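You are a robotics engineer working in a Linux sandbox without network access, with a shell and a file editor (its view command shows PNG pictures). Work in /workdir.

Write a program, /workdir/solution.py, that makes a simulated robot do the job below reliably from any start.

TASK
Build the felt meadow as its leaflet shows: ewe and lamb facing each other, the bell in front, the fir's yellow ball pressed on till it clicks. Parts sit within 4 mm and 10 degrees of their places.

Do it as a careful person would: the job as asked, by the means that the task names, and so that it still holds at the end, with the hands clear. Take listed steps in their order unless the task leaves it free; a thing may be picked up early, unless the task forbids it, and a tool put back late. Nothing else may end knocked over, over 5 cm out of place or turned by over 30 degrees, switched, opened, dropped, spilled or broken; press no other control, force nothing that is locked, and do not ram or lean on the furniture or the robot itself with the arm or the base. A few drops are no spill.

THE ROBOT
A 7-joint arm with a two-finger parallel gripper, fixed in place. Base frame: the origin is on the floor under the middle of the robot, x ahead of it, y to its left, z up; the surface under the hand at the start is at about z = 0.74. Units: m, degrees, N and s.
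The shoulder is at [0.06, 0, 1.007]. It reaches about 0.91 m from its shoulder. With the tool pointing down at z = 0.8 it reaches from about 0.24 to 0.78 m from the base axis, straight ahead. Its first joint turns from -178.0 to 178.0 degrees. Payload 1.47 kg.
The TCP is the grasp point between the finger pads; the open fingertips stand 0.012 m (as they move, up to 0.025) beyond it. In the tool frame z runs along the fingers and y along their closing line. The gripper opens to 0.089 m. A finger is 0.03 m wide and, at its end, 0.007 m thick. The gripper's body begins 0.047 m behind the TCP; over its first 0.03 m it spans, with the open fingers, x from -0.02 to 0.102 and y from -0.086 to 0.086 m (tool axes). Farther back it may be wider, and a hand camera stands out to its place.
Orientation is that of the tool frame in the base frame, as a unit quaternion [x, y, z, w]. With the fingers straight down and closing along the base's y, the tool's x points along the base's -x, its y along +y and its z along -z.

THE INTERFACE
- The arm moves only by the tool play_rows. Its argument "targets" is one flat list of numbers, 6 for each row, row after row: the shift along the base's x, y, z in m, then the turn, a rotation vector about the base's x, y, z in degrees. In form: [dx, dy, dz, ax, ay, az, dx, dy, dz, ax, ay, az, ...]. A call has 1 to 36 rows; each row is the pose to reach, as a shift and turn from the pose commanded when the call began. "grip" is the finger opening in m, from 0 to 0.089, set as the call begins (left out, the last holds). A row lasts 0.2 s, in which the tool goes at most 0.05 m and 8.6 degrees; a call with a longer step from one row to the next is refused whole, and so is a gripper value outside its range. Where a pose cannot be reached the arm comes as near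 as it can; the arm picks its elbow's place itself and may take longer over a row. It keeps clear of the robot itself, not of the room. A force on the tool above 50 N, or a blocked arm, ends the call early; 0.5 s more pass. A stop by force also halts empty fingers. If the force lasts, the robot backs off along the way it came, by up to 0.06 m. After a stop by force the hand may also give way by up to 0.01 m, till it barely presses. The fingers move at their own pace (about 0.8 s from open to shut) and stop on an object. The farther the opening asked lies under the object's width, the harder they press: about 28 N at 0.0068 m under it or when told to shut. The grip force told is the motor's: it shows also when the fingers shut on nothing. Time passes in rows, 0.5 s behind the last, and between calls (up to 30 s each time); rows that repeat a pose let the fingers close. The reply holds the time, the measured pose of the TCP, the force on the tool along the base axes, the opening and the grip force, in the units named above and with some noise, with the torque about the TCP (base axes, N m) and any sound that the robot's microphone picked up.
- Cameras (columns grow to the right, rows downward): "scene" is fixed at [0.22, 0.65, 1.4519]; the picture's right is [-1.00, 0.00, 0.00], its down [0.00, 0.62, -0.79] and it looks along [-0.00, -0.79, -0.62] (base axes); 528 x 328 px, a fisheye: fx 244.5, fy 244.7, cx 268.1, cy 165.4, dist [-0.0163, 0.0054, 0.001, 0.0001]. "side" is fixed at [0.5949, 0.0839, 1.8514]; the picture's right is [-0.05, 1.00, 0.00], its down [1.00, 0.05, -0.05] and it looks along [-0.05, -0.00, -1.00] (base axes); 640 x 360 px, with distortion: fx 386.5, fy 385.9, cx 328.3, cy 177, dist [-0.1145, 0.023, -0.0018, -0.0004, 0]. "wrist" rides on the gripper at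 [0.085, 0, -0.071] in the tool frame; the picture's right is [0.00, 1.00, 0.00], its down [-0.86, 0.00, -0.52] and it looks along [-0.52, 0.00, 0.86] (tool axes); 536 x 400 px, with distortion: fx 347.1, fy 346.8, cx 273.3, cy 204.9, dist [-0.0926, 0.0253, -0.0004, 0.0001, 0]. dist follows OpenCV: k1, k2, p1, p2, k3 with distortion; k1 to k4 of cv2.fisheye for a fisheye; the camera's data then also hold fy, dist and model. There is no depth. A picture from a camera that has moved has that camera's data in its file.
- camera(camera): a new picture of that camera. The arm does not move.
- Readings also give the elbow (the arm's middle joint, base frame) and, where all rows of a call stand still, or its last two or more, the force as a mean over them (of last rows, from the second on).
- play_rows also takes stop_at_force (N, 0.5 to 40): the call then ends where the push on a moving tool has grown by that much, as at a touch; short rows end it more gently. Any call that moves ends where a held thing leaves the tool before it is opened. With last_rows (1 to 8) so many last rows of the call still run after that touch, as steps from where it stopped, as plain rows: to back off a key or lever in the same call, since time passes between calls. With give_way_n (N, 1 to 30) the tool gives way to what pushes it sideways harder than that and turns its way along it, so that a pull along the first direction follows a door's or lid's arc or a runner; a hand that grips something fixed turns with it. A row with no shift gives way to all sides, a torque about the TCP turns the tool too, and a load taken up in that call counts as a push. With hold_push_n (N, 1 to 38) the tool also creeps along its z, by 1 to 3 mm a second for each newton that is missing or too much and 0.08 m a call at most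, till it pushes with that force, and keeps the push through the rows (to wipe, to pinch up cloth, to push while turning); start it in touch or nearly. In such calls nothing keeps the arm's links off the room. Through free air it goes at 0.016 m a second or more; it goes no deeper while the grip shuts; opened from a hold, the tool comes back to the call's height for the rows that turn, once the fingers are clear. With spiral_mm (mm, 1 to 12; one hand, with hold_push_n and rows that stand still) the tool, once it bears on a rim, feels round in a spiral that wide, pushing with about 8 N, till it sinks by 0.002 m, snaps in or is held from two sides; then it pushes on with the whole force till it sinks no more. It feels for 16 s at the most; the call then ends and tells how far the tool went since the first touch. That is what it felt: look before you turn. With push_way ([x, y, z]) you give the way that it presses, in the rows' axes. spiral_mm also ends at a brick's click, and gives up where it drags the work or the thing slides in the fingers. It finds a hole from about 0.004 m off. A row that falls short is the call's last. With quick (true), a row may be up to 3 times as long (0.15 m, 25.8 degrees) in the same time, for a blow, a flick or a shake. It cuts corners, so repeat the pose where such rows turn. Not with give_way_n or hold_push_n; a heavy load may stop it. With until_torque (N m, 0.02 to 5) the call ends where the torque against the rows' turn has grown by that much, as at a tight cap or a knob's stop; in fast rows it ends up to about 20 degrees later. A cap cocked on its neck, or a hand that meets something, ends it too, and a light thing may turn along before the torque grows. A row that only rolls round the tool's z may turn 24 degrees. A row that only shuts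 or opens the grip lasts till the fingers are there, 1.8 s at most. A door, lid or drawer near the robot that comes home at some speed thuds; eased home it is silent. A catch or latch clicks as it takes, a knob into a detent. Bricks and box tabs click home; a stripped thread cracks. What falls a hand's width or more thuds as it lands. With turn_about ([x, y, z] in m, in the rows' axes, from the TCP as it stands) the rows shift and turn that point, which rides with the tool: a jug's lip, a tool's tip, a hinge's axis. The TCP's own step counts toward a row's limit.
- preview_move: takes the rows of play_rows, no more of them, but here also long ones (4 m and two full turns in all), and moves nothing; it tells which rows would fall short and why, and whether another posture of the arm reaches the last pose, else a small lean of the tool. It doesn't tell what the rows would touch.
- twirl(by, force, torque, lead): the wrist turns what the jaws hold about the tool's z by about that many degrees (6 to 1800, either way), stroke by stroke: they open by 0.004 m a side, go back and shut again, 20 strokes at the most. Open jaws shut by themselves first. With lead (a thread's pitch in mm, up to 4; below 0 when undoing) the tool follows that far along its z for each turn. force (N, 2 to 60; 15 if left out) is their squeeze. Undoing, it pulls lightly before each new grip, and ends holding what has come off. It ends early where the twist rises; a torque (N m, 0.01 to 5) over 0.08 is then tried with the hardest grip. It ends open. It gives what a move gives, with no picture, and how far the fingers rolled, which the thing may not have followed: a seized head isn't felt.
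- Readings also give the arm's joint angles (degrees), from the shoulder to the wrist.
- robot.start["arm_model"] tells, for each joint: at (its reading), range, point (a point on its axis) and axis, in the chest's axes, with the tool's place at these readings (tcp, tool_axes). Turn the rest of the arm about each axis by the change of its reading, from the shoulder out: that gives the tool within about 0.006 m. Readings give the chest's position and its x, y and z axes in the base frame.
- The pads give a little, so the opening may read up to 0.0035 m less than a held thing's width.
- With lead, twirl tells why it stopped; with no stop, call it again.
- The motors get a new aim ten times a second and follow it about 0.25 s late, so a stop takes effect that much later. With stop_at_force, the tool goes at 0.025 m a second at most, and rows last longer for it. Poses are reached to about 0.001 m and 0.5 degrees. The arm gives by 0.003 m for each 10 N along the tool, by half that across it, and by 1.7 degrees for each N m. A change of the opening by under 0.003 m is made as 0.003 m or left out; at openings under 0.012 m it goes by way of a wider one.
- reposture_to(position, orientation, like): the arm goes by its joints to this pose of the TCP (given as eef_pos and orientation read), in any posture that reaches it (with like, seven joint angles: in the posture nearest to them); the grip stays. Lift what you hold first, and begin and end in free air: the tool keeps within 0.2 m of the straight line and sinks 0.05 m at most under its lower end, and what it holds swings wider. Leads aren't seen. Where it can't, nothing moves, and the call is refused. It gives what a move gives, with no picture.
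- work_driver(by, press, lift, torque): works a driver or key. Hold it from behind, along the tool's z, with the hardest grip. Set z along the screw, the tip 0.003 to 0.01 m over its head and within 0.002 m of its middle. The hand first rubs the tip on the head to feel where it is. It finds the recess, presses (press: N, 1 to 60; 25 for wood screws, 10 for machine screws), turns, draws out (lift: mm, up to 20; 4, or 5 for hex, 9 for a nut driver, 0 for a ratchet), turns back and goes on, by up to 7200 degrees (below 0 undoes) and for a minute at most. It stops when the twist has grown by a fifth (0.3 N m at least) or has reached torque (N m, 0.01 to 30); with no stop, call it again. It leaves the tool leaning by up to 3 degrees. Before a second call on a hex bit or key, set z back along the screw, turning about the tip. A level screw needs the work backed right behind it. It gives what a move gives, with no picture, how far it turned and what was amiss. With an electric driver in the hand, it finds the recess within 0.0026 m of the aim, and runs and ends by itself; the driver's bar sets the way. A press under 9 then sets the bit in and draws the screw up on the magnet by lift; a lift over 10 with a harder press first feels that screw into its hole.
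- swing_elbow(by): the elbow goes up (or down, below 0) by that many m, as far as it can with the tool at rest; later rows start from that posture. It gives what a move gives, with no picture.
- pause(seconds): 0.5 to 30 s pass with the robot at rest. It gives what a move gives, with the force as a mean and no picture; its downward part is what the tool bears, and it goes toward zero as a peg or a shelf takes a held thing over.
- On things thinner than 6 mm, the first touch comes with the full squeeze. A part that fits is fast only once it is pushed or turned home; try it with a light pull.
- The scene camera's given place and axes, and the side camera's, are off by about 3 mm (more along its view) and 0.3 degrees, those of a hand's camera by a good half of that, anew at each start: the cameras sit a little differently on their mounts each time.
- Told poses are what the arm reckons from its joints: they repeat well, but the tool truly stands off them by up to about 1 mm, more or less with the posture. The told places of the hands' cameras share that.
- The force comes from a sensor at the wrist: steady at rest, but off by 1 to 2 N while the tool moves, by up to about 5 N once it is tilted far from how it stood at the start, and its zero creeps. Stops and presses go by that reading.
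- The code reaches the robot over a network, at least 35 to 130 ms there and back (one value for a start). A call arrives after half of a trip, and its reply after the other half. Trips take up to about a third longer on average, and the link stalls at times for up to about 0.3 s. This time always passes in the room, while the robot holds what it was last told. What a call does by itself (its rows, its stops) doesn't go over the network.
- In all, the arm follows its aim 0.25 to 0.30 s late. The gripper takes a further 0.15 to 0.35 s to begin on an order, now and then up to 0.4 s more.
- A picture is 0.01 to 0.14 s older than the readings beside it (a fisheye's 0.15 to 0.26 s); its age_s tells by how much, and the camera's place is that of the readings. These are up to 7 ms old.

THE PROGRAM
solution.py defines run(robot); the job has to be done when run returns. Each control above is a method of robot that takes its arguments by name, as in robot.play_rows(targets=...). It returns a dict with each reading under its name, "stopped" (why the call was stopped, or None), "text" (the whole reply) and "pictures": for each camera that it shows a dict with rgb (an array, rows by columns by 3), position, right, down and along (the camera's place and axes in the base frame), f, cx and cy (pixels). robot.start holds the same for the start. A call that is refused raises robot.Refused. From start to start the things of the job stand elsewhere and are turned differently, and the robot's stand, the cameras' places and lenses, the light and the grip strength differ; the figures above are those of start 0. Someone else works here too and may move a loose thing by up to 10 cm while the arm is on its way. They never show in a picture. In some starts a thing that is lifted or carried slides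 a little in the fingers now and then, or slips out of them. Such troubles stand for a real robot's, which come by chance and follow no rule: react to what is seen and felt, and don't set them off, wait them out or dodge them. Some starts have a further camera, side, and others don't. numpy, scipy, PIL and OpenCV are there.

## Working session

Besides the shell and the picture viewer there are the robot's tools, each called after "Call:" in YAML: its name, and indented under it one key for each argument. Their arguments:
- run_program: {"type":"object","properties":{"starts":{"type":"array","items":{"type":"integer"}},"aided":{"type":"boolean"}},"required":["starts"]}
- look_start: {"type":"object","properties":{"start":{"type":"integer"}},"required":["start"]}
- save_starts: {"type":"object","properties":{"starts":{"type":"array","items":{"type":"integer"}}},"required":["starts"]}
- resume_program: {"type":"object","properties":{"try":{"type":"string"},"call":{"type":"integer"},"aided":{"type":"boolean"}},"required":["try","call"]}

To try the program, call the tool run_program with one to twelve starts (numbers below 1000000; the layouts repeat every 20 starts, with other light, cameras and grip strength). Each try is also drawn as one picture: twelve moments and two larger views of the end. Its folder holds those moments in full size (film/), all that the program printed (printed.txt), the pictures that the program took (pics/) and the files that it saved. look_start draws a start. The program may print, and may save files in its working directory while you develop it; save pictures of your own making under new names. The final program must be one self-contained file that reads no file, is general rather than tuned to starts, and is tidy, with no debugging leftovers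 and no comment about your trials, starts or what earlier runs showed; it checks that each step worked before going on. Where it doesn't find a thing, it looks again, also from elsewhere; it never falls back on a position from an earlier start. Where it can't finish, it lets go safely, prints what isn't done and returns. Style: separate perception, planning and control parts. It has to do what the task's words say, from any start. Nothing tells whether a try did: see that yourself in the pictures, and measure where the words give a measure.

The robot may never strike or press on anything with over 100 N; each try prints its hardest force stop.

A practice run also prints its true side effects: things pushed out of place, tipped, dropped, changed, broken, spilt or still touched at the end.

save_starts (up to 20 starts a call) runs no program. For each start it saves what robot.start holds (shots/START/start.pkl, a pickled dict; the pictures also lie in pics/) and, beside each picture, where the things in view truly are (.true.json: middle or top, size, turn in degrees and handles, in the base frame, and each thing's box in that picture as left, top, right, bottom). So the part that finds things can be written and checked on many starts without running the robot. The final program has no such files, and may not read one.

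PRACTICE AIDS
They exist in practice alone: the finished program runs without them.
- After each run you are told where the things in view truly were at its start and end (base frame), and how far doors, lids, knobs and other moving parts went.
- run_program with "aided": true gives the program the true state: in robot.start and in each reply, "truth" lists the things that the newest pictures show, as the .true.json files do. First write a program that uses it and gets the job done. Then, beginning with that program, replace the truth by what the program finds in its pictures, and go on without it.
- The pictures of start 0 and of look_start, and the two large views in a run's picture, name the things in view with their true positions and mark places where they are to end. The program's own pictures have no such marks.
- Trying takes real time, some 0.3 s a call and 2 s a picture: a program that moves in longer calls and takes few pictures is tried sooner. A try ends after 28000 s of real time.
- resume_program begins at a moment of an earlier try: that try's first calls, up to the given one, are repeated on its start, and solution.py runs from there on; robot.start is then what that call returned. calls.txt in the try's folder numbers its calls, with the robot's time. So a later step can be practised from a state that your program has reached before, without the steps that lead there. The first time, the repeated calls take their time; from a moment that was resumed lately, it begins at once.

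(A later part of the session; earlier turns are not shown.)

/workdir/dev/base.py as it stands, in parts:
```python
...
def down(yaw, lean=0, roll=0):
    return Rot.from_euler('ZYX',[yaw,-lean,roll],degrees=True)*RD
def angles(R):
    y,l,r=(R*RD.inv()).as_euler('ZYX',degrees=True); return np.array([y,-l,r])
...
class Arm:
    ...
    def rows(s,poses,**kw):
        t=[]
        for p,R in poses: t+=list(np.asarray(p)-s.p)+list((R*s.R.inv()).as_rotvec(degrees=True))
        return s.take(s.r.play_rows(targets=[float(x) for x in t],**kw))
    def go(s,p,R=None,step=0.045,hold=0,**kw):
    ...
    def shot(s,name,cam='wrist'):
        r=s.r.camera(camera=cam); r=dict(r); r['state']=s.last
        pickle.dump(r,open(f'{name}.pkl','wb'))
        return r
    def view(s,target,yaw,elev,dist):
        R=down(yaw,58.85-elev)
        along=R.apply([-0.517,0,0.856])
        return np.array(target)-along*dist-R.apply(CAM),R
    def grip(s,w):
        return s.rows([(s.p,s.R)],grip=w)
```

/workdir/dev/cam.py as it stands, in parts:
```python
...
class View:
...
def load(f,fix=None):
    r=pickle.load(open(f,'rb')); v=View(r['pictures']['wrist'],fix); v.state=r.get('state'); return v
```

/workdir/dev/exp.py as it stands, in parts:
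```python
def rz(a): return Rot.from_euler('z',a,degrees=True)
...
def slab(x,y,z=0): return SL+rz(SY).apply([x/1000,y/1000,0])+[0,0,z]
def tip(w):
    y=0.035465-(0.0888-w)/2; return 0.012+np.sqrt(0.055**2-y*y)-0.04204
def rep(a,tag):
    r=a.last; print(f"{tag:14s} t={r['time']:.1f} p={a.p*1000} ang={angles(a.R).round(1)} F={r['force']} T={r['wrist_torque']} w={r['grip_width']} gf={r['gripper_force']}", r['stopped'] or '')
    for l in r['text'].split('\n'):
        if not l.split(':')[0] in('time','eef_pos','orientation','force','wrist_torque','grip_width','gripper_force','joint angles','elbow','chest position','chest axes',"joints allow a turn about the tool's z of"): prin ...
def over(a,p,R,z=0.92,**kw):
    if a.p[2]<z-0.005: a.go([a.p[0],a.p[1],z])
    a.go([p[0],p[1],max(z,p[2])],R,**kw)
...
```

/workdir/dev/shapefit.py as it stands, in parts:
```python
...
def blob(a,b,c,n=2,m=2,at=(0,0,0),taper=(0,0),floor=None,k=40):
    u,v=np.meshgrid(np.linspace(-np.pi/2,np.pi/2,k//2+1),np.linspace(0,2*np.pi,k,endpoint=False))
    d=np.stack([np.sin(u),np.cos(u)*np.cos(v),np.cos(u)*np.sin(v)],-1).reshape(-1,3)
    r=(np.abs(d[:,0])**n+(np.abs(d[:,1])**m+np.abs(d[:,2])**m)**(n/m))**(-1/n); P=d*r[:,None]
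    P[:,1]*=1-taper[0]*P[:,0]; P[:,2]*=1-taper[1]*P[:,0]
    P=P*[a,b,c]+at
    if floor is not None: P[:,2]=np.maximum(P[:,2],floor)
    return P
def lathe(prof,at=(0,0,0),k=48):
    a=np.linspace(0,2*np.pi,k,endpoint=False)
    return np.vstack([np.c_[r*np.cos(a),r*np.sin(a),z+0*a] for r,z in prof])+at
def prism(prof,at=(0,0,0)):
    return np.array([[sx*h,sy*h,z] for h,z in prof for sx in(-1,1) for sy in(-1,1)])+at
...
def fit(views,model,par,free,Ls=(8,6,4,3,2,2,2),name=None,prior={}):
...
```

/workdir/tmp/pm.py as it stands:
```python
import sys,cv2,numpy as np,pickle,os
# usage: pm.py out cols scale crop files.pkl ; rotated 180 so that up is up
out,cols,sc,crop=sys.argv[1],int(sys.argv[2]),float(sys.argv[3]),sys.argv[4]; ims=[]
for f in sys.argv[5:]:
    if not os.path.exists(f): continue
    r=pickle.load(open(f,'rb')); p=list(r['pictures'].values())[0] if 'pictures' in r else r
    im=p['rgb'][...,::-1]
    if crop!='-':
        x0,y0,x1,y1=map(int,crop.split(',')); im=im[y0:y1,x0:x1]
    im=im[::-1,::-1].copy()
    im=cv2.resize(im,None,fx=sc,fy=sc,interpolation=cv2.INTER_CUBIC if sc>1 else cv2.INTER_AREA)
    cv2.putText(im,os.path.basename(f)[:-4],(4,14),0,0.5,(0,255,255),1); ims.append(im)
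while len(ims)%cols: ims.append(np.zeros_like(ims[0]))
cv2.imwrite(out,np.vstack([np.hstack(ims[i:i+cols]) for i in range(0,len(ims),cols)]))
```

View /workdir/tmp/a.png

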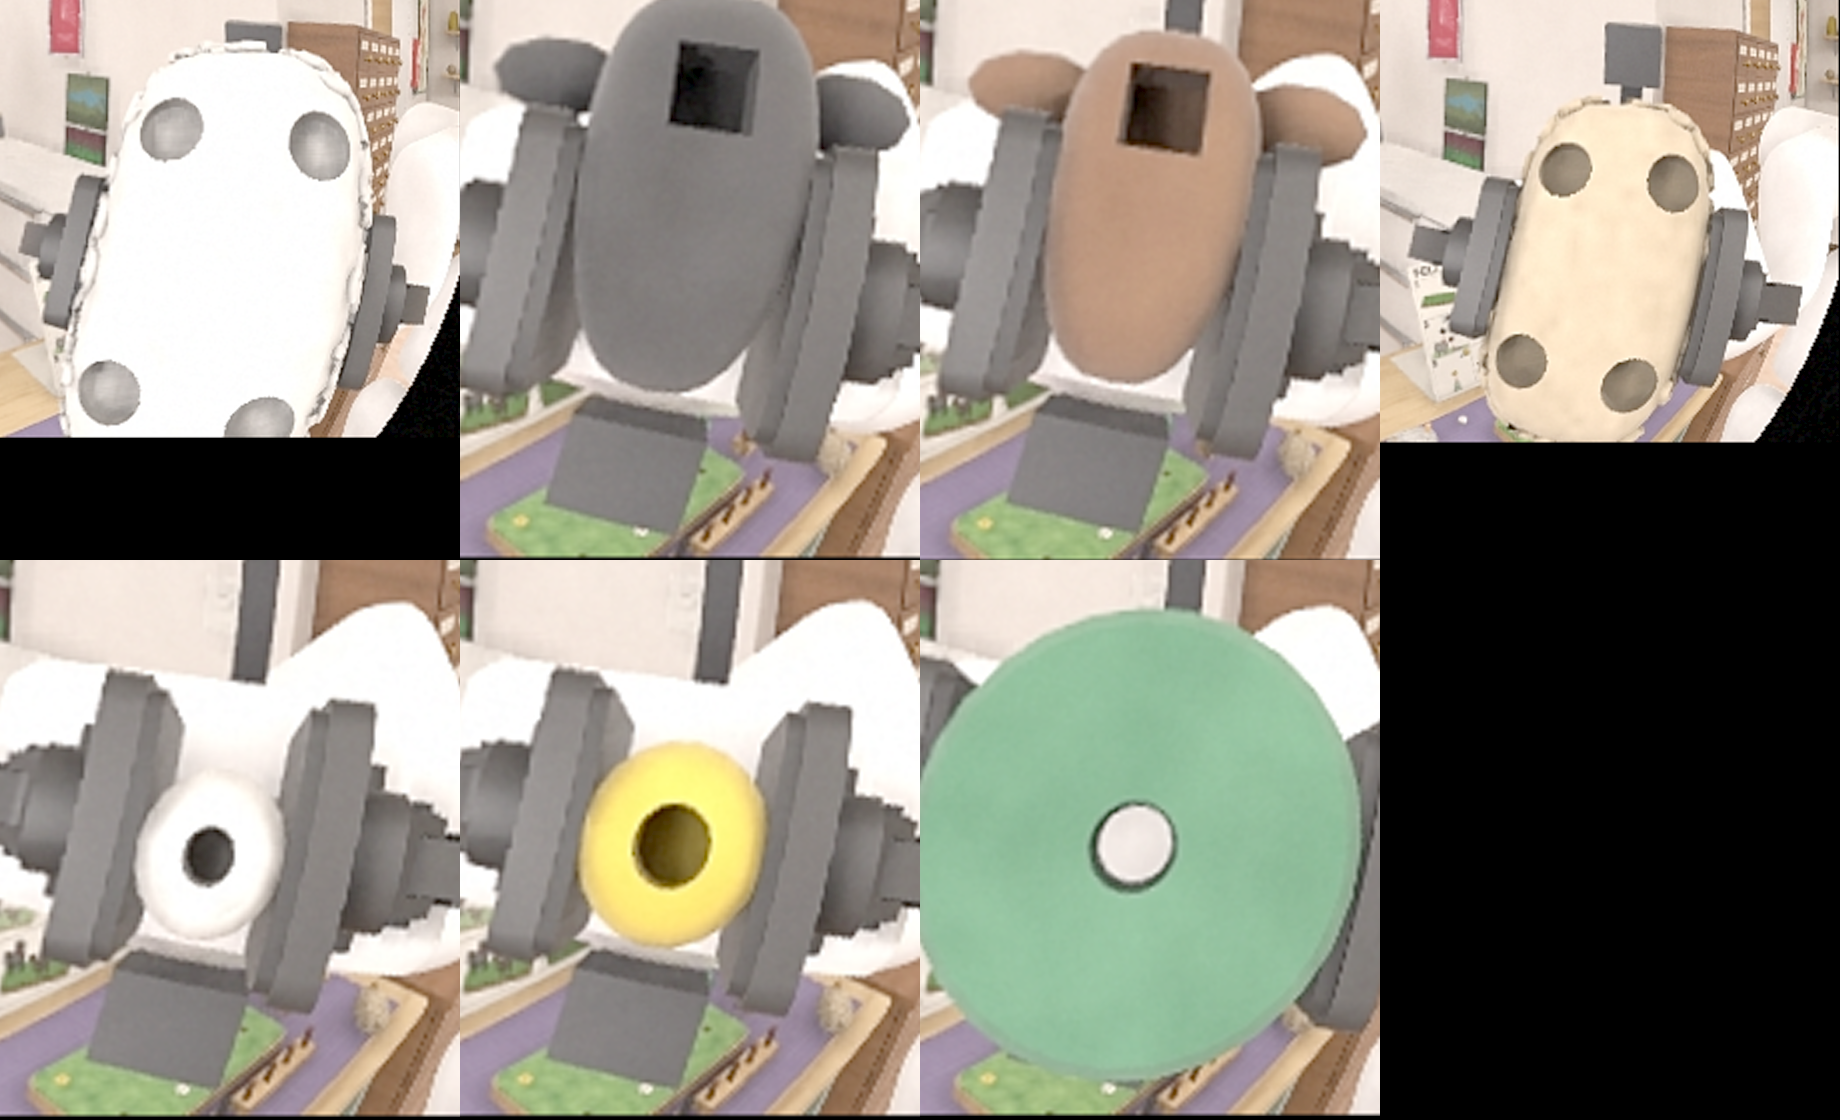

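```bash
cd /workdir && cat > tmp/under.py <<'EOF'
import sys; sys.path.insert(0,'dev')
from shapefit import *
def virt(n):
    r=pickle.load(open(f'runs/010_start9/{n}_u.pkl','rb')); p=r['pictures']['scene']
    Rc=np.array([p['right'],p['down'],p['along']]).T; Rt=Rot.from_quat(r['state']['orientation']).as_matrix(); t=np.array(r['state']['eef_pos'])
    # virtual camera in a frame where the tool is down(0) at the origin
    RD=Rot.from_quat([0,1,0,0]).as_matrix(); M=RD@Rt.T
    pos=M@(np.array(p['position'])-t); Rv=np.array([[0,1,0],[-1,0,0],[0,0,1.]]).T
    K=np.array([[347,0,268],[0,347,200],[0,0,1.]])
    m1,m2=cv2.fisheye.initUndistortRectifyMap(np.array([[p['f'],0,p['cx']],[0,p['fy'],p['cy']],[0,0,1]]),np.array(p['dist']),Rv.T@M@Rc,K,(536,400),cv2.CV_32F)
    im=cv2.remap(p['rgb'],m1,m2,cv2.INTER_CUBIC)
    return View(dict(rgb=im,f=347,fy=347,cx=268,cy=200,dist=[0]*5,right=Rv[:,0],down=Rv[:,1],along=Rv[:,2],position=pos))
def head(p):
    out=[(blob(p['a'],p['b'],p['c'],p['n'],p['m'],(0,0,p['h']),(p['ty'],p['tz']),0),0,None)]
    for s in(-1,1): out.append((blob(4.6,8.5,2.5,k=24)+[-12,s*p['ey'],p['ez']],-1,None))
    out.append((prism([(p['w'],p['sz'])],(p['sx'],p['sy'],0)),1,(0,0,-1)))
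    return out
ims=[]
p,im=fit([virt('ehead')],head,dict(x=-9,y=0,z=-29,yaw=0,a=21.9,b=13,c=14.9,n=2.53,m=2.64,h=13.2,ty=.11,tz=0,ey=18.5,ez=19.4,w=4.1,sz=0,sx=-11,sy=0),['x','y','z','yaw','sx','w','sy'],name='ehead',Ls=(14,10,8,6,4,3,2,2)); ims.append(im[:,:390])
p,im=fit([virt('lhead')],head,dict(x=-9,y=0,z=-28,yaw=0,a=19,b=11.4,c=13.65,n=2.49,m=2.45,h=11.8,ty=.12,tz=0.05,ey=16.6,ez=17,w=4.1,sz=0,sx=-10,sy=0),['x','y','z','yaw','sx','w','sy'],name='lhead',Ls=(14,10,8,6,4,3,2,2)); ims.append(im[:,:390])
def body(p): return [(blob(p['a'],p['b'],p['c'],p['n'],p['m'],(0,0,p['h']),floor=0),0,None)]+[(lathe([(p['r'],0)],(p['sx']+i*p['px'],j*p['py'],0)),1,(0,0,-1)) for i in(-1,1) for j in(-1,1)]
p,im=fit([virt('ewe')],body,dict(x=0,y=0,z=-34,yaw=0,a=46.4,b=28,c=27.1,n=3.18,m=3.17,h=25.4,r=5.5,sx=0,px=23,py=13.5),['x','y','z','yaw','sx','r'],name='ewe',Ls=(14,10,8,6,4,3,2,2)); ims.append(im[:,:390])
p,im=fit([virt('lamb')],body,dict(x=0,y=0,z=-32,yaw=180,a=35.7,b=21.3,c=20.3,n=3.04,m=3.31,h=19.7,r=4.6,sx=0,px=17.48,py=10.26),['x','y','z','yaw','sx','r'],name='lamb',Ls=(14,10,8,6,4,3,2,2)); ims.append(im[:,:390])
cv2.imwrite('tmp/a.png',np.hstack(ims)[...,::-1])
EOF
python tmp/under.py
```

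```text
ehead mad px 0.312 {'x': -9.52, 'y': 1.68, 'z': -30.07, 'yaw': 0.27, 'a': 21.9, 'b': 13.0, 'c': 14.9, 'n': 2.53, 'm': 2.64, 'h': 13.2, 'ty': 0.11, 'tz': 0.0, 'ey': 18.5, 'ez': 19.4, 'w': 3.7, 'sz': 0.0, 'sx': -11.01, 'sy': -0.2}
lhead mad px 0.334 {'x': -7.61, 'y': 1.75, 'z': -29.52, 'yaw': 0.56, 'a': 19.0, 'b': 11.4, 'c': 13.65, 'n': 2.49, 'm': 2.45, 'h': 11.8, 'ty': 0.12, 'tz': 0.05, 'ey': 16.6, 'ez': 17.0, 'w': 3.97, 'sz': 0.0, 'sx': -8.78, 'sy': -0.3}
ewe mad px 0.284 {'x': -0.85, 'y': 1.66, 'z': -35.17, 'yaw': 0.33, 'a': 46.4, 'b': 28.0, 'c': 27.1, 'n': 3.18, 'm': 3.17, 'h': 25.4, 'r': 5.95, 'sx': 0.33, 'px': 23.0, 'py': 13.5}
lamb mad px 0.53 {'x': -0.47, 'y': 1.88, 'z': -26.27, 'yaw': 180.41, 'a': 35.7, 'b': 21.3, 'c': 20.3, 'n': 3.04, 'm': 3.31, 'h': 19.7, 'r': 4.89, 'sx': -0.02, 'px': 17.48, 'py': 10.26}
```

View /workdir/tmp/a.png

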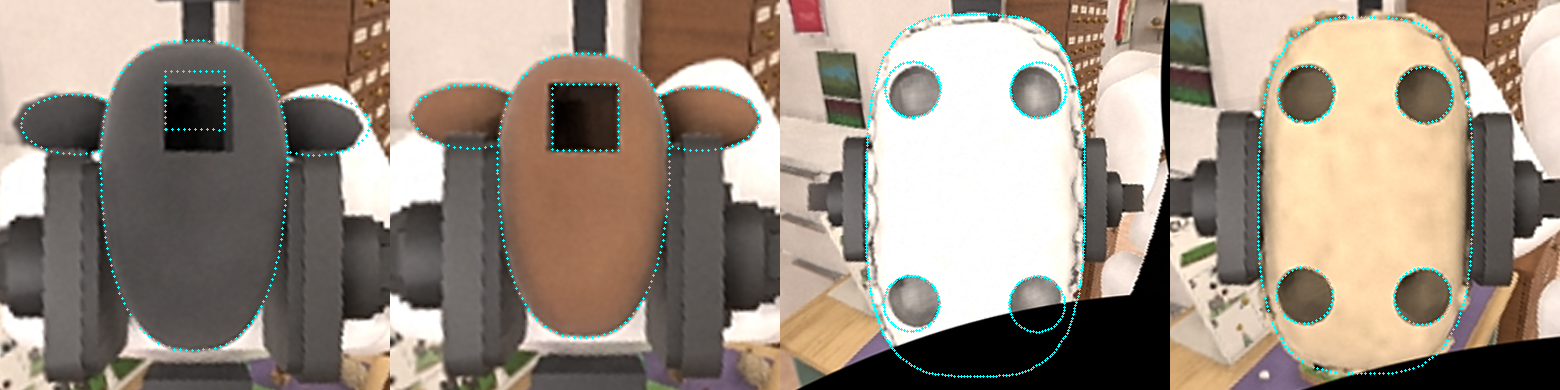

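```bash
cd /workdir && sed -i 's/sx=-11,sy=0/sx=-9,sy=0/; s/Ls=(14,10,8,6,4,3,2,2)); ims.append(im\[:,:390\])/Ls=(6,6,4,3,2,2)); ims.append(im[:,:390])/' tmp/under.py && sed -i 's/dict(x=-9,y=0,z=-29/dict(x=-9.5,y=1.7,z=-30/; s/dict(x=-9,y=0,z=-28/dict(x=-7.6,y=1.7,z=-29.5/' tmp/under.py && python tmp/under.py | head -2
cat >> dev/exp.py <<'EOF'
def rep(a,tag):
    r=a.last; print(f"{tag:12s} t={r['time']:.0f} p={(a.p*1000).round(1)} ang={angles(a.R).round(1)} F={r.get('mean force',r['force'])} T={r['wrist_torque']} w={r['grip_width']} gf={r['gripper_force']}", r['stopped'] or '')
    for l in r['text'].split('\n'):
        if not l.split(':')[0] in('time','eef_pos','orientation','force','mean force','wrist_torque','grip_width','gripper_force','joint angles','elbow','chest position','chest axes',"joints allow a turn about the tool's z of"): print('      |',l)
def settle(a,p,R):
    for i in range(4):
        if np.linalg.norm(a.p-p)<0.0004 and (a.R*R.inv()).magnitude()<0.006: break
        a.rows([(p,R)]*2)
def take(a,name,c,yaw,w,gy=0,z=0.94):
    R=down(yaw); p=np.array(c)/1000+[0,0,tip((gy or w)/1000)]
    over(a,p,R,z,grip=w/1000+0.016,hold=1); a.go(p+[0,0,0.03],R,step=0.03,hold=1); a.go(p,R,step=0.01,hold=2); settle(a,p,R)
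    a.rows([(a.p,a.R)]*2,grip=gy/1000); rep(a,name+' shut')
    a.go(p+[0,0,0.025],R,step=0.01,hold=1)
def put(a,name,c,yaw,w,depth,z=0.94,fmax=6,step=0.002,gy=0,release=True):
    # c: finger tip middle when the part just meets the rim
    R=down(yaw); p=np.array(c)/1000+[0,0,tip((gy or w)/1000)]
    over(a,p,R,z,hold=1); a.go(p+[0,0,0.02],R,step=0.03,hold=1); a.go(p+[0,0,0.002],R,step=0.008,hold=1); settle(a,p+[0,0,0.002],R); a.shot(name+'_over')
    n=0
    while p[2]-a.p[2]<depth/1000:
        a.rows([(a.p+[0,0,-step],a.R)]*2); n+=1; F=a.last['force']
        if F[2]>1.2 or abs(F[0])+abs(F[1])>2: rep(a,f'  d={(p[2]-a.p[2])*1000:.1f}')
        if F[2]>fmax: break
    rep(a,f'{name} d={(p[2]-a.p[2])*1000:.1f}'); a.shot(name+'_in')
    if F[2]>1: a.rows([(a.p+[0,0,F[2]*0.0003],a.R)]*2)
    if release:
        a.grip(w/1000+0.012); a.go(a.p+[0,0,0.03],step=0.015)
EOF
cat dev/base.py dev/exp.py > solution.py; cat >> solution.py <<'EOF'
def S(x,y,z): return slab(x,y,z/1000)*1000
def run(robot):
    a=Arm(robot); Y=SY+90
    for y,h in zip((81,37,-7,-51),[(-113,6.5),(-113,33.5),(-67,6.5),(-67,33.5)]):
        take(a,'black',[320,y-.5,805-18],Y,10.5,z=0.885); put(a,'black',S(*h,772+34),Y,10.5,11,z=0.885,step=0.004)
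    for k,(y,h) in enumerate(zip((-109,-153,-197,-241),[(17.52,-50.26),(52.48,-50.26),(17.52,-29.74),(52.48,-29.74)])):
        off=-4 if k>1 else 0
        take(a,'brown',[320+off,y-.5,795-15],Y,8.8,z=0.885); put(a,'brown',S(h[0],h[1]-off,772+27),Y,8.8,20 if k==0 else 11,z=0.885,step=0.002 if k==0 else 0.004)
    take(a,'ewe',[543.4,234.7,761],-102.98+180+0,53); put(a,'ewe',S(-90,20,811+12),SY+180,53,25,z=0.96) if False else put(a,'ewe',S(-90,20,811+12),SY+180,53,25,z=0.96)
    take(a,'lamb',[278.5,-365.2,757],-48.04+180,40,z=0.96); put(a,'lamb',S(35,-40,801+8),SY,40,25,z=0.96)
    for k,yaw in enumerate((180,120,240)):
        p,R=a.view(slab(-40,0,0.83),yaw,50,0.24); over(a,p,R,0.98,grip=0.088); a.go(p,R,hold=2); a.shot(f'done{k}')
EOF
sed -i "s/take(a,'ewe',\[543.4,234.7,761\],-102.98+180+0,53);.*/take(a,'ewe',[543.4,234.7,761],-102.98,53); put(a,'ewe',S(-90,20,811+12),SY,53,25,z=0.96)/" solution.py; tail -12 solution.py
```

```text
ehead mad px 0.4 {'x': -9.52, 'y': 1.68, 'z': -30.08, 'yaw': 0.26, 'a': 21.9, 'b': 13.0, 'c': 14.9, 'n': 2.53, 'm': 2.64, 'h': 13.2, 'ty': 0.11, 'tz': 0.0, 'ey': 18.5, 'ez': 19.4, 'w': 4.16, 'sz': 0.0, 'sx': -8.77, 'sy': -0.71}
lhead mad px 0.336 {'x': -7.61, 'y': 1.75, 'z': -29.53, 'yaw': 0.56, 'a': 19.0, 'b': 11.4, 'c': 13.65, 'n': 2.49, 'm': 2.45, 'h': 11.8, 'ty': 0.12, 'tz': 0.05, 'ey': 16.6, 'ez': 17.0, 'w': 3.97, 'sz': 0.0, 'sx': -8.78, 'sy': -0.3}
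def S(x,y,z): return slab(x,y,z/1000)*1000
def run(robot):
    a=Arm(robot); Y=SY+90
    for y,h in zip((81,37,-7,-51),[(-113,6.5),(-113,33.5),(-67,6.5),(-67,33.5)]):
        take(a,'black',[320,y-.5,805-18],Y,10.5,z=0.885); put(a,'black',S(*h,772+34),Y,10.5,11,z=0.885,step=0.004)
    for k,(y,h) in enumerate(zip((-109,-153,-197,-241),[(17.52,-50.26),(52.48,-50.26),(17.52,-29.74),(52.48,-29.74)])):
        off=-4 if k>1 else 0
        take(a,'brown',[320+off,y-.5,795-15],Y,8.8,z=0.885); put(a,'brown',S(h[0],h[1]-off,772+27),Y,8.8,20 if k==0 else 11,z=0.885,step=0.002 if k==0 else 0.004)
    take(a,'ewe',[543.4,234.7,761],-102.98,53); put(a,'ewe',S(-90,20,811+12),SY,53,25,z=0.96)
    take(a,'lamb',[278.5,-365.2,757],-48.04+180,40,z=0.96); put(a,'lamb',S(35,-40,801+8),SY,40,25,z=0.96)
    for k,yaw in enumerate((180,120,240)):
        p,R=a.view(slab(-40,0,0.83),yaw,50,0.24); over(a,p,R,0.98,grip=0.088); a.go(p,R,hold=2); a.shot(f'done{k}')
```

Call:
run_program:
  starts: [9]

```text
start 9: the program ran to its end; ended at 293 s after 255 calls; force stops 0; side effects: none; picture: runs/011_start9/film.png
truly, at the start (base frame, m): meadow slab middle [0.429, -0.088, 0.761], turned 89.0 degrees; black leg middle [0.32, 0.081, 0.779], turned -90.0 degrees; black leg middle [0.32, 0.037, 0.779], turned -90.0 degrees; black leg middle [0.32, -0.007, 0.779], turned -90.0 degrees; black leg middle [0.32, -0.051, 0.779], turned -90.0 degrees; ewe body middle [0.543, 0.236, 0.785], turned -103.0 degrees; ewe head middle [0.453, 0.216, 0.763], turned -102.0 degrees; bell collar middle [0.456, 0.14, 0.76], turned -80.0 degrees; tail pompom middle [0.56, 0.101, 0.757], turned -142.0 degrees; brown leg middle [0.32, -0.109, 0.774], turned -90.0 degrees; brown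 leg middle [0.32, -0.153, 0.774], turned -90.0 degrees; brown leg middle [0.32, -0.197, 0.774], turned -90.0 degrees; lamb body middle [0.276, -0.363, 0.775], turned -48.0 degrees; lamb head middle [0.371, 0.274, 0.761], turned 118.0 degrees; fir trunk middle [0.39, -0.31, 0.816], turned -90.0 degrees; largest fir tier middle [0.465, -0.39, 0.759], turned -90.0 degrees
truly, at the end (base frame, m): meadow slab middle [0.429, -0.088, 0.761], turned 89.0 degrees; black leg middle [0.42, -0.201, 0.785], turned -83.0 degrees; black leg middle [0.421, -0.155, 0.785], turned -89.0 degrees; black leg middle [0.394, -0.155, 0.785], turned -89.0 degrees; ewe body middle [0.408, -0.178, 0.838], turned 89.0 degrees; ewe head middle [0.453, 0.216, 0.763], turned -102.0 degrees; bell collar middle [0.456, 0.14, 0.76], turned -80.0 degrees; tail pompom middle [0.56, 0.101, 0.757], turned -142.0 degrees; brown leg middle [0.32, -0.153, 0.774], turned -80.0 degrees; lamb body middle [0.471, -0.05, 0.818], turned -91.0 degrees; lamb head middle [0.371, 0.274, 0.761], turned 118.0 degrees; fir trunk middle [0.39, -0.31, 0.816], turned -90.0 degrees; largest fir tier middle [0.465, -0.39, 0.759], turned -90.0 degrees; large fir tier middle [0.547, -0.315, 0.759], turned -117.0 degrees; small fir tier middle [0.543, -0.426, 0.759], turned 30.0 degrees; smallest fir tier middle [0.465, -0.308, 0.759], turned -90.0 degrees
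 3.3] T=[0.03, -0.01, 0.02] w=0.0092 gf=28.4 
  d=1.1      t=136 p=[480.2 -72.3 822.7] ang=[178.9   0.1  -0.2] F=[-3.0, 0.2, 6.5] T=[0.05, 0.05, 0.02] w=0.0092 gf=28.5 
brown d=1.1  t=136 p=[480.2 -72.3 822.7] ang=[178.9   0.1  -0.2] F=[-3.0, 0.2, 6.5] T=[0.05, 0.05, 0.02] w=0.0092 gf=28.5 
brown shut   t=146 p=[ 319.8 -153.4  804.5] ang=[179.1  -0.1  -0.5] F=[-0.22, 0.01, 0.04] T=[0.0, -0.04, 0.02] w=0.0092 gf=27.9 
STOP stopped in row 4: the held thing left the tool; the commanded pose is now the measured one
brown d=13.7 t=159 p=[480.4 -36.7 810.1] ang=[179.1   0.2   0. ] F=[0.2, -0.1, 0.2] T=[0.01, 0.03, 0.02] w=0.0 gf=22.9 
brown shut   t=169 p=[ 316.  -197.5  804.7] ang=[179.1   0.5   0.5] F=[-0.3, -0.06, 0.34] T=[0.04, -0.06, 0.03] w=0.0092 gf=27.5 
  d=13.8     t=184 p=[455.4 -71.8 810. ] ang=[179.  -0.   0.] F=[-0.6, 0.2, 1.9] T=[0.01, -0.01, 0.03] w=0.0092 gf=27.9 
brown d=13.8 t=184 p=[455.4 -71.8 810. ] ang=[179.  -0.   0.] F=[-0.6, 0.2, 1.9] T=[0.01, -0.01, 0.03] w=0.0092 gf=27.9 
brown shut   t=198 p=[ 315.8 -241.4  804.7] ang=[179.1   0.1   0.1] F=[-0.21, -0.18, 0.0] T=[0.02, -0.02, 0.02] w=0.0092 gf=27.9 
  d=0.9      t=210 p=[456.6 -37.  822.9] ang=[179.   -0.1  -0.2] F=[-1.5, 0.0, 4.2] T=[0.01, 0.04, 0.03] w=0.0092 gf=27.9 
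  d=0.9      t=211 p=[458.  -37.2 822.9] ang=[179.   -0.2  -0.2] F=[-2.4, 0.5, 9.5] T=[-0.03, 0.06, 0.03] w=0.0092 gf=27.8 
brown d=0.9  t=211 p=[458.  -37.2 822.9] ang=[179.   -0.2  -0.2] F=[-2.4, 0.5, 9.5] T=[-0.03, 0.06, 0.03] w=0.0092 gf=27.8 
ewe shut     t=227 p=[543.  235.1 783.4] ang=[-103.1    0.1   -0.1] F=[0.07, -0.15, 0.76] T=[0.02, 0.02, 0.03] w=0.0524 gf=27.1 
  d=8.8      t=245 p=[ 407.9 -178.5  836.3] ang=[89.1  0.  -0.2] F=[-0.3, 0.0, 3.1] T=[0.03, 0.03, 0.03] w=0.0524 gf=27.7 
  d=8.9      t=246 p=[ 408.4 -178.7  836.2] ang=[89.1  0.  -0.2] F=[-1.5, 0.7, 7.0] T=[0.03, 0.07, 0.03] w=0.0524 gf=27.6 
ewe d=8.9    t=246 p=[ 408.4 -178.7  836.2] ang=[89.1  0.  -0.2] F=[-1.5, 0.7, 7.0] T=[0.03, 0.07, 0.03] w=0.0524 gf=27.6 
lamb shut    t=262 p=[ 279.2 -364.9  780.9] ang=[131.8  -0.2  -0.1] F=[-0.11, 0.25, 0.49] T=[-0.03, -0.02, 0.03] w=0.04 gf=27.9 
  d=1.9      t=273 p=[470.2 -54.7 830.9] ang=[89.2 -0.3 -0.2] F=[-0.8, -0.1, 3.2] T=[-0.05, -0.06, 0.02] w=0.04 gf=27.8 
  d=2.0      t=274 p=[471.1 -54.4 830.8] ang=[89.1  0.2 -0.1] F=[-1.5, -0.1, 7.0] T=[-0.12, -0.01, 0.01] w=0.04 gf=27.3 
lamb d=2.0   t=274 p=[471.1 -54.4 830.8] ang=[89.1  0.2 -0.1] F=[-1.5, -0.1, 7.0] T=[-0.12, -0.01, 0.01] w=0.04 gf=27.3
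```

```bash
cd /workdir && head -50 runs/011_start9/printed.txt | cut -c1-170; python tmp/pm.py tmp/a.png 3 1 - runs/011_start9/{brown_over,brown_in,ewe_over,ewe_in,lamb_over,lamb_in,done0,done1,done2}.pkl
```

```text
black shut   t=14 p=[320.2  80.5 812.4] ang=[179.    0.3  -0.1] F=[-0.06, 0.38, 0.28] T=[-0.06, -0.01, 0.01] w=0.0108 gf=27.5 
  d=0.2      t=26 p=[ 421.  -202.1  830.6] ang=[179.1   0.1   0. ] F=[0.0, 0.3, 3.6] T=[0.0, -0.02, 0.01] w=0.0108 gf=28.2 
  d=0.8      t=27 p=[ 422.4 -202.3  830. ] ang=[179.1   0.   -0.2] F=[-1.7, 2.7, 11.8] T=[0.14, 0.03, 0.0] w=0.0108 gf=28.0 
black d=0.8  t=27 p=[ 422.4 -202.3  830. ] ang=[179.1   0.   -0.2] F=[-1.7, 2.7, 11.8] T=[0.14, 0.03, 0.0] w=0.0108 gf=28.0 
black shut   t=39 p=[320.1  36.4 811.7] ang=[178.9   0.1   0.1] F=[-0.29, 0.26, 0.27] T=[-0.04, -0.06, 0.0] w=0.0108 gf=28.1 
  d=13.2     t=54 p=[ 394.  -200.8  817.6] ang=[179.3   0.3   0. ] F=[-1.2, 0.5, 2.9] T=[0.03, -0.02, 0.01] w=0.0108 gf=28.3 
black d=13.2 t=54 p=[ 394.  -200.8  817.6] ang=[179.3   0.3   0. ] F=[-1.2, 0.5, 2.9] T=[0.03, -0.02, 0.01] w=0.0108 gf=28.3 
black shut   t=68 p=[320.1  -8.  811.5] ang=[178.9  -0.    0. ] F=[-0.27, 0.25, 0.68] T=[-0.04, -0.04, 0.01] w=0.0108 gf=28.6 
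black d=13.4 t=82 p=[ 421.7 -155.4  817.4] ang=[178.9  -0.1  -0.1] F=[-0.3, -0.1, 0.5] T=[0.02, -0.04, 0.01] w=0.0108 gf=28.3 
black shut   t=95 p=[319.5 -50.7 811.4] ang=[178.7  -0.1   0.5] F=[-0.02, 0.14, 0.3] T=[-0.02, 0.01, 0.02] w=0.0108 gf=27.5 
  d=13.4     t=110 p=[ 394.9 -154.8  817.4] ang=[179.3   0.1   0.3] F=[-1.7, 0.4, 4.0] T=[0.02, -0.01, 0.02] w=0.0108 gf=27.8 
black d=13.4 t=110 p=[ 394.9 -154.8  817.4] ang=[179.3   0.1   0.3] F=[-1.7, 0.4, 4.0] T=[0.02, -0.01, 0.02] w=0.0108 gf=27.8 
brown shut   t=124 p=[ 319.6 -109.5  804.8] ang=[179.3  -0.3  -0. ] F=[0.08, 0.09, 0.34] T=[-0.01, 0.01, 0.02] w=0.0092 gf=27.7 
  d=1.0      t=135 p=[480.1 -72.3 822.8] ang=[178.9   0.1  -0.2] F=[-1.5, 0.0, 3.3] T=[0.03, -0.01, 0.02] w=0.0092 gf=28.4 
  d=1.1      t=136 p=[480.2 -72.3 822.7] ang=[178.9   0.1  -0.2] F=[-3.0, 0.2, 6.5] T=[0.05, 0.05, 0.02] w=0.0092 gf=28.5 
brown d=1.1  t=136 p=[480.2 -72.3 822.7] ang=[178.9   0.1  -0.2] F=[-3.0, 0.2, 6.5] T=[0.05, 0.05, 0.02] w=0.0092 gf=28.5 
brown shut   t=146 p=[ 319.8 -153.4  804.5] ang=[179.1  -0.1  -0.5] F=[-0.22, 0.01, 0.04] T=[0.0, -0.04, 0.02] w=0.0092 gf=27.9 
STOP stopped in row 4: the held thing left the tool; the commanded pose is now the measured one
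brown d=13.7 t=159 p=[480.4 -36.7 810.1] ang=[179.1   0.2   0. ] F=[0.2, -0.1, 0.2] T=[0.01, 0.03, 0.02] w=0.0 gf=22.9 
brown shut   t=169 p=[ 316.  -197.5  804.7] ang=[179.1   0.5   0.5] F=[-0.3, -0.06, 0.34] T=[0.04, -0.06, 0.03] w=0.0092 gf=27.5 
  d=13.8     t=184 p=[455.4 -71.8 810. ] ang=[179.  -0.   0.] F=[-0.6, 0.2, 1.9] T=[0.01, -0.01, 0.03] w=0.0092 gf=27.9 
brown d=13.8 t=184 p=[455.4 -71.8 810. ] ang=[179.  -0.   0.] F=[-0.6, 0.2, 1.9] T=[0.01, -0.01, 0.03] w=0.0092 gf=27.9 
brown shut   t=198 p=[ 315.8 -241.4  804.7] ang=[179.1   0.1   0.1] F=[-0.21, -0.18, 0.0] T=[0.02, -0.02, 0.02] w=0.0092 gf=27.9 
  d=0.9      t=210 p=[456.6 -37.  822.9] ang=[179.   -0.1  -0.2] F=[-1.5, 0.0, 4.2] T=[0.01, 0.04, 0.03] w=0.0092 gf=27.9 
  d=0.9      t=211 p=[458.  -37.2 822.9] ang=[179.   -0.2  -0.2] F=[-2.4, 0.5, 9.5] T=[-0.03, 0.06, 0.03] w=0.0092 gf=27.8 
brown d=0.9  t=211 p=[458.  -37.2 822.9] ang=[179.   -0.2  -0.2] F=[-2.4, 0.5, 9.5] T=[-0.03, 0.06, 0.03] w=0.0092 gf=27.8 
ewe shut     t=227 p=[543.  235.1 783.4] ang=[-103.1    0.1   -0.1] F=[0.07, -0.15, 0.76] T=[0.02, 0.02, 0.03] w=0.0524 gf=27.1 
  d=8.8      t=245 p=[ 407.9 -178.5  836.3] ang=[89.1  0.  -0.2] F=[-0.3, 0.0, 3.1] T=[0.03, 0.03, 0.03] w=0.0524 gf=27.7 
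  d=8.9      t=246 p=[ 408.4 -178.7  836.2] ang=[89.1  0.  -0.2] F=[-1.5, 0.7, 7.0] T=[0.03, 0.07, 0.03] w=0.0524 gf=27.6 
ewe d=8.9    t=246 p=[ 408.4 -178.7  836.2] ang=[89.1  0.  -0.2] F=[-1.5, 0.7, 7.0] T=[0.03, 0.07, 0.03] w=0.0524 gf=27.6 
lamb shut    t=262 p=[ 279.2 -364.9  780.9] ang=[131.8  -0.2  -0.1] F=[-0.11, 0.25, 0.49] T=[-0.03, -0.02, 0.03] w=0.04 gf=27.9 
  d=1.9      t=273 p=[470.2 -54.7 830.9] ang=[89.2 -0.3 -0.2] F=[-0.8, -0.1, 3.2] T=[-0.05, -0.06, 0.02] w=0.04 gf=27.8 
  d=2.0      t=274 p=[471.1 -54.4 830.8] ang=[89.1  0.2 -0.1] F=[-1.5, -0.1, 7.0] T=[-0.12, -0.01, 0.01] w=0.04 gf=27.3 
lamb d=2.0   t=274 p=[471.1 -54.4 830.8] ang=[89.1  0.2 -0.1] F=[-1.5, -0.1, 7.0] T=[-0.12, -0.01, 0.01] w=0.04 gf=27.3 
```

View /workdir/tmp/a.png

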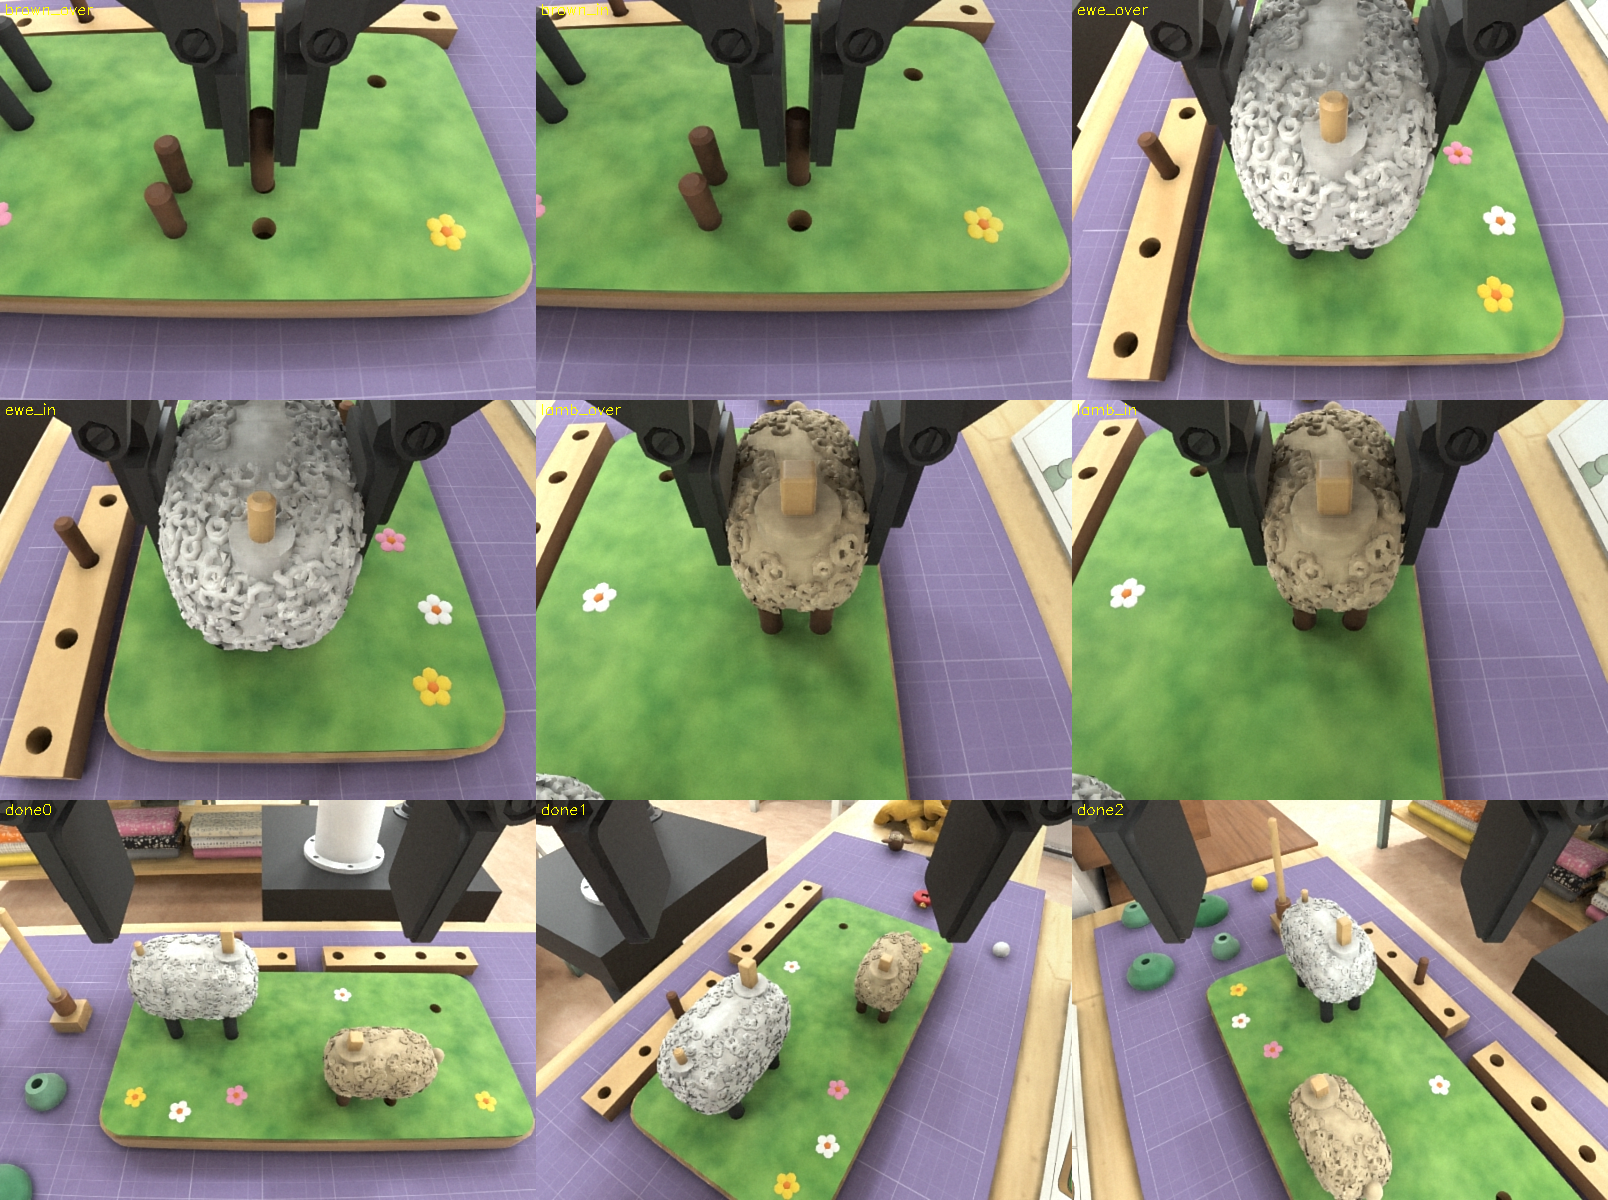

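```bash
cd /workdir && cat >> dev/exp.py <<'EOF'
def take(a,name,c,yaw,w,gy=0,z=0.94):
    R=down(yaw); p=np.array(c)/1000+[0,0,tip((gy or w)/1000)]
    for k in range(2):
        over(a,p,R,z,grip=w/1000+0.016); a.go(p+[0,0,0.03],R,step=0.03); a.go(p,R,step=0.01,hold=1); settle(a,p,R)
        a.rows([(a.p,a.R)]*2,grip=gy/1000); rep(a,name+' shut'); off=a.p-p
        a.go(p+[0,0,0.025],R,step=0.01); a.go([p[0],p[1],z])
        if a.last['grip_width']>0.003: return
def put(a,name,c,yaw,w,depth,z=0.94,fmax=3,step=0.002,gy=0,release=True,extra=2):
    R=down(yaw); p=np.array(c)/1000+[0,0,tip((gy or w)/1000)]
    over(a,p,R,z); a.go(p+[0,0,0.02],R,step=0.03); a.go(p+[0,0,0.002],R,step=0.008,hold=1); settle(a,p+[0,0,0.002],R); a.shot(name+'_over')
    d=lambda: (p[2]-a.p[2])*1000
    for k in range(3):
        a.go([a.p[0],a.p[1],p[2]-(depth+extra)/1000],a.R,step=step,stop_at_force=fmax); rep(a,f'{name} d={d():.1f}')
        if d()>depth-1.5 or not a.last['stopped']: break
        if d()<3 and k==0:
            a.rows([(a.p,a.R)]*3,hold_push_n=6,spiral_mm=3); rep(a,f'{name} spiral d={d():.1f}')
            if d()>depth-1.5: break
    a.shot(name+'_in')
    if release:
        a.grip(w/1000+0.012); a.go(a.p+[0,0,0.03],step=0.015); a.shot(name+'_out')
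SL=np.array([0.4290,-0.0882,0])
def S(x,y,z): return slab(x,y,z/1000)*1000
EOF
cat dev/base.py dev/exp.py > solution.py; cat >> solution.py <<'EOF'
def run(robot):
    a=Arm(robot); Y=SY+90
    for y,h in zip((81,37,-7,-51),[(-113,6.5),(-113,33.5),(-67,6.5),(-67,33.5)]):
        take(a,'black',[320,y-.3,805-18],Y,10.5,z=0.885); put(a,'black',S(*h,772+34),Y,10.5,13,z=0.885)
    for k,(y,h) in enumerate(zip((-109,-153,-197,-241),[(17.52,-50.26),(52.48,-50.26),(17.52,-29.74),(52.48,-29.74)])):
        off=-4 if k>1 else 0
        take(a,'brown',[320+off,y-.3,795-15],Y,8.8,z=0.885); put(a,'brown',S(h[0],h[1]-off,772+27),Y,8.8,13,z=0.885)
    take(a,'ewe',[543.4,235.2,761],-102.98,53); put(a,'ewe',S(-90,20,811+12),SY,53,9,z=0.96)
    take(a,'lamb',[278.5,-365.0,757],-48.04+180,40,z=0.96); put(a,'lamb',S(35,-40,801+8),SY,40,9,z=0.96)
    for k,yaw in enumerate((180,120,240)):
        p,R=a.view(slab(-40,0,0.83),yaw,50,0.24); over(a,p,R,0.98,grip=0.088); a.go(p,R,hold=2); a.shot(f'bodies{k}')
    take(a,'tail',[560.5,100.3,750.5],180,18,gy=14,z=0.96); put(a,'tail',S(-90-34.2,20,802+58.9+1.5),SY+90,18,9.5,gy=14,z=0.96,fmax=2,step=0.001)
    take(a,'collar',[455.5,144.0,756.5],-80.1,27.6,z=0.96); put(a,'collar',S(-90+27,20,802+71.5+1),SY,27.6,19,z=0.96)
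    take(a,'ehead',np.r_[453.7,215.5,753]+rz(-102).apply([9,0,0]),-102,26,z=0.96); put(a,'ehead',S(-90+27+8.8+9,20,802+71.5+4),SY,26,11,z=0.96)
    take(a,'lhead',np.r_[371.3,273.3,752]+rz(118.4).apply([9,0,0]),118.4,23,z=0.96); put(a,'lhead',S(35-20.5-8.8-9,-40,792+51.7+3),SY+180,23,12,z=0.96)
    take(a,'trunk',[390.3,-310.2,880-30],180,8,z=1.06); put(a,'trunk',S(112,35,772+97),180,8,14.4,z=1.06)
    for n,x,y,w,dep in (('XL',465.3,-390.2,58,62),('L',547,-315.4,49,62),('S',543,-426.4,40,53),('XS',465,-308.4,31,33)):
        take(a,n,[x,y,750.5],170,w,z=0.96); put(a,n,S(112,35,884.6+1.5),180,w,dep,z=0.96,step=0.004)
    take(a,'ball',[384.1,-406.4,751],120,22,z=0.96); put(a,'ball',S(112,35,884.6+2),180,22,12,z=0.96,release=False,gy=14.4,step=0.001)
    for k in range(12):
        a.rows([(a.p+[0,0,-0.001],a.R)]*2); rep(a,'press')
        if a.last['force'][2]>30: break
    a.shot('ball_pressed'); a.grip(0.04); a.go(a.p+[0,0,0.05],step=0.015)
    for k,yaw in enumerate((180,120,240)):
        p,R=a.view(slab(0,0,0.83),yaw,45,0.28); over(a,p,R,1.0,grip=0.088); a.go(p,R,hold=2); a.shot(f'done{k}')
EOF
```

```text
(no output)
```

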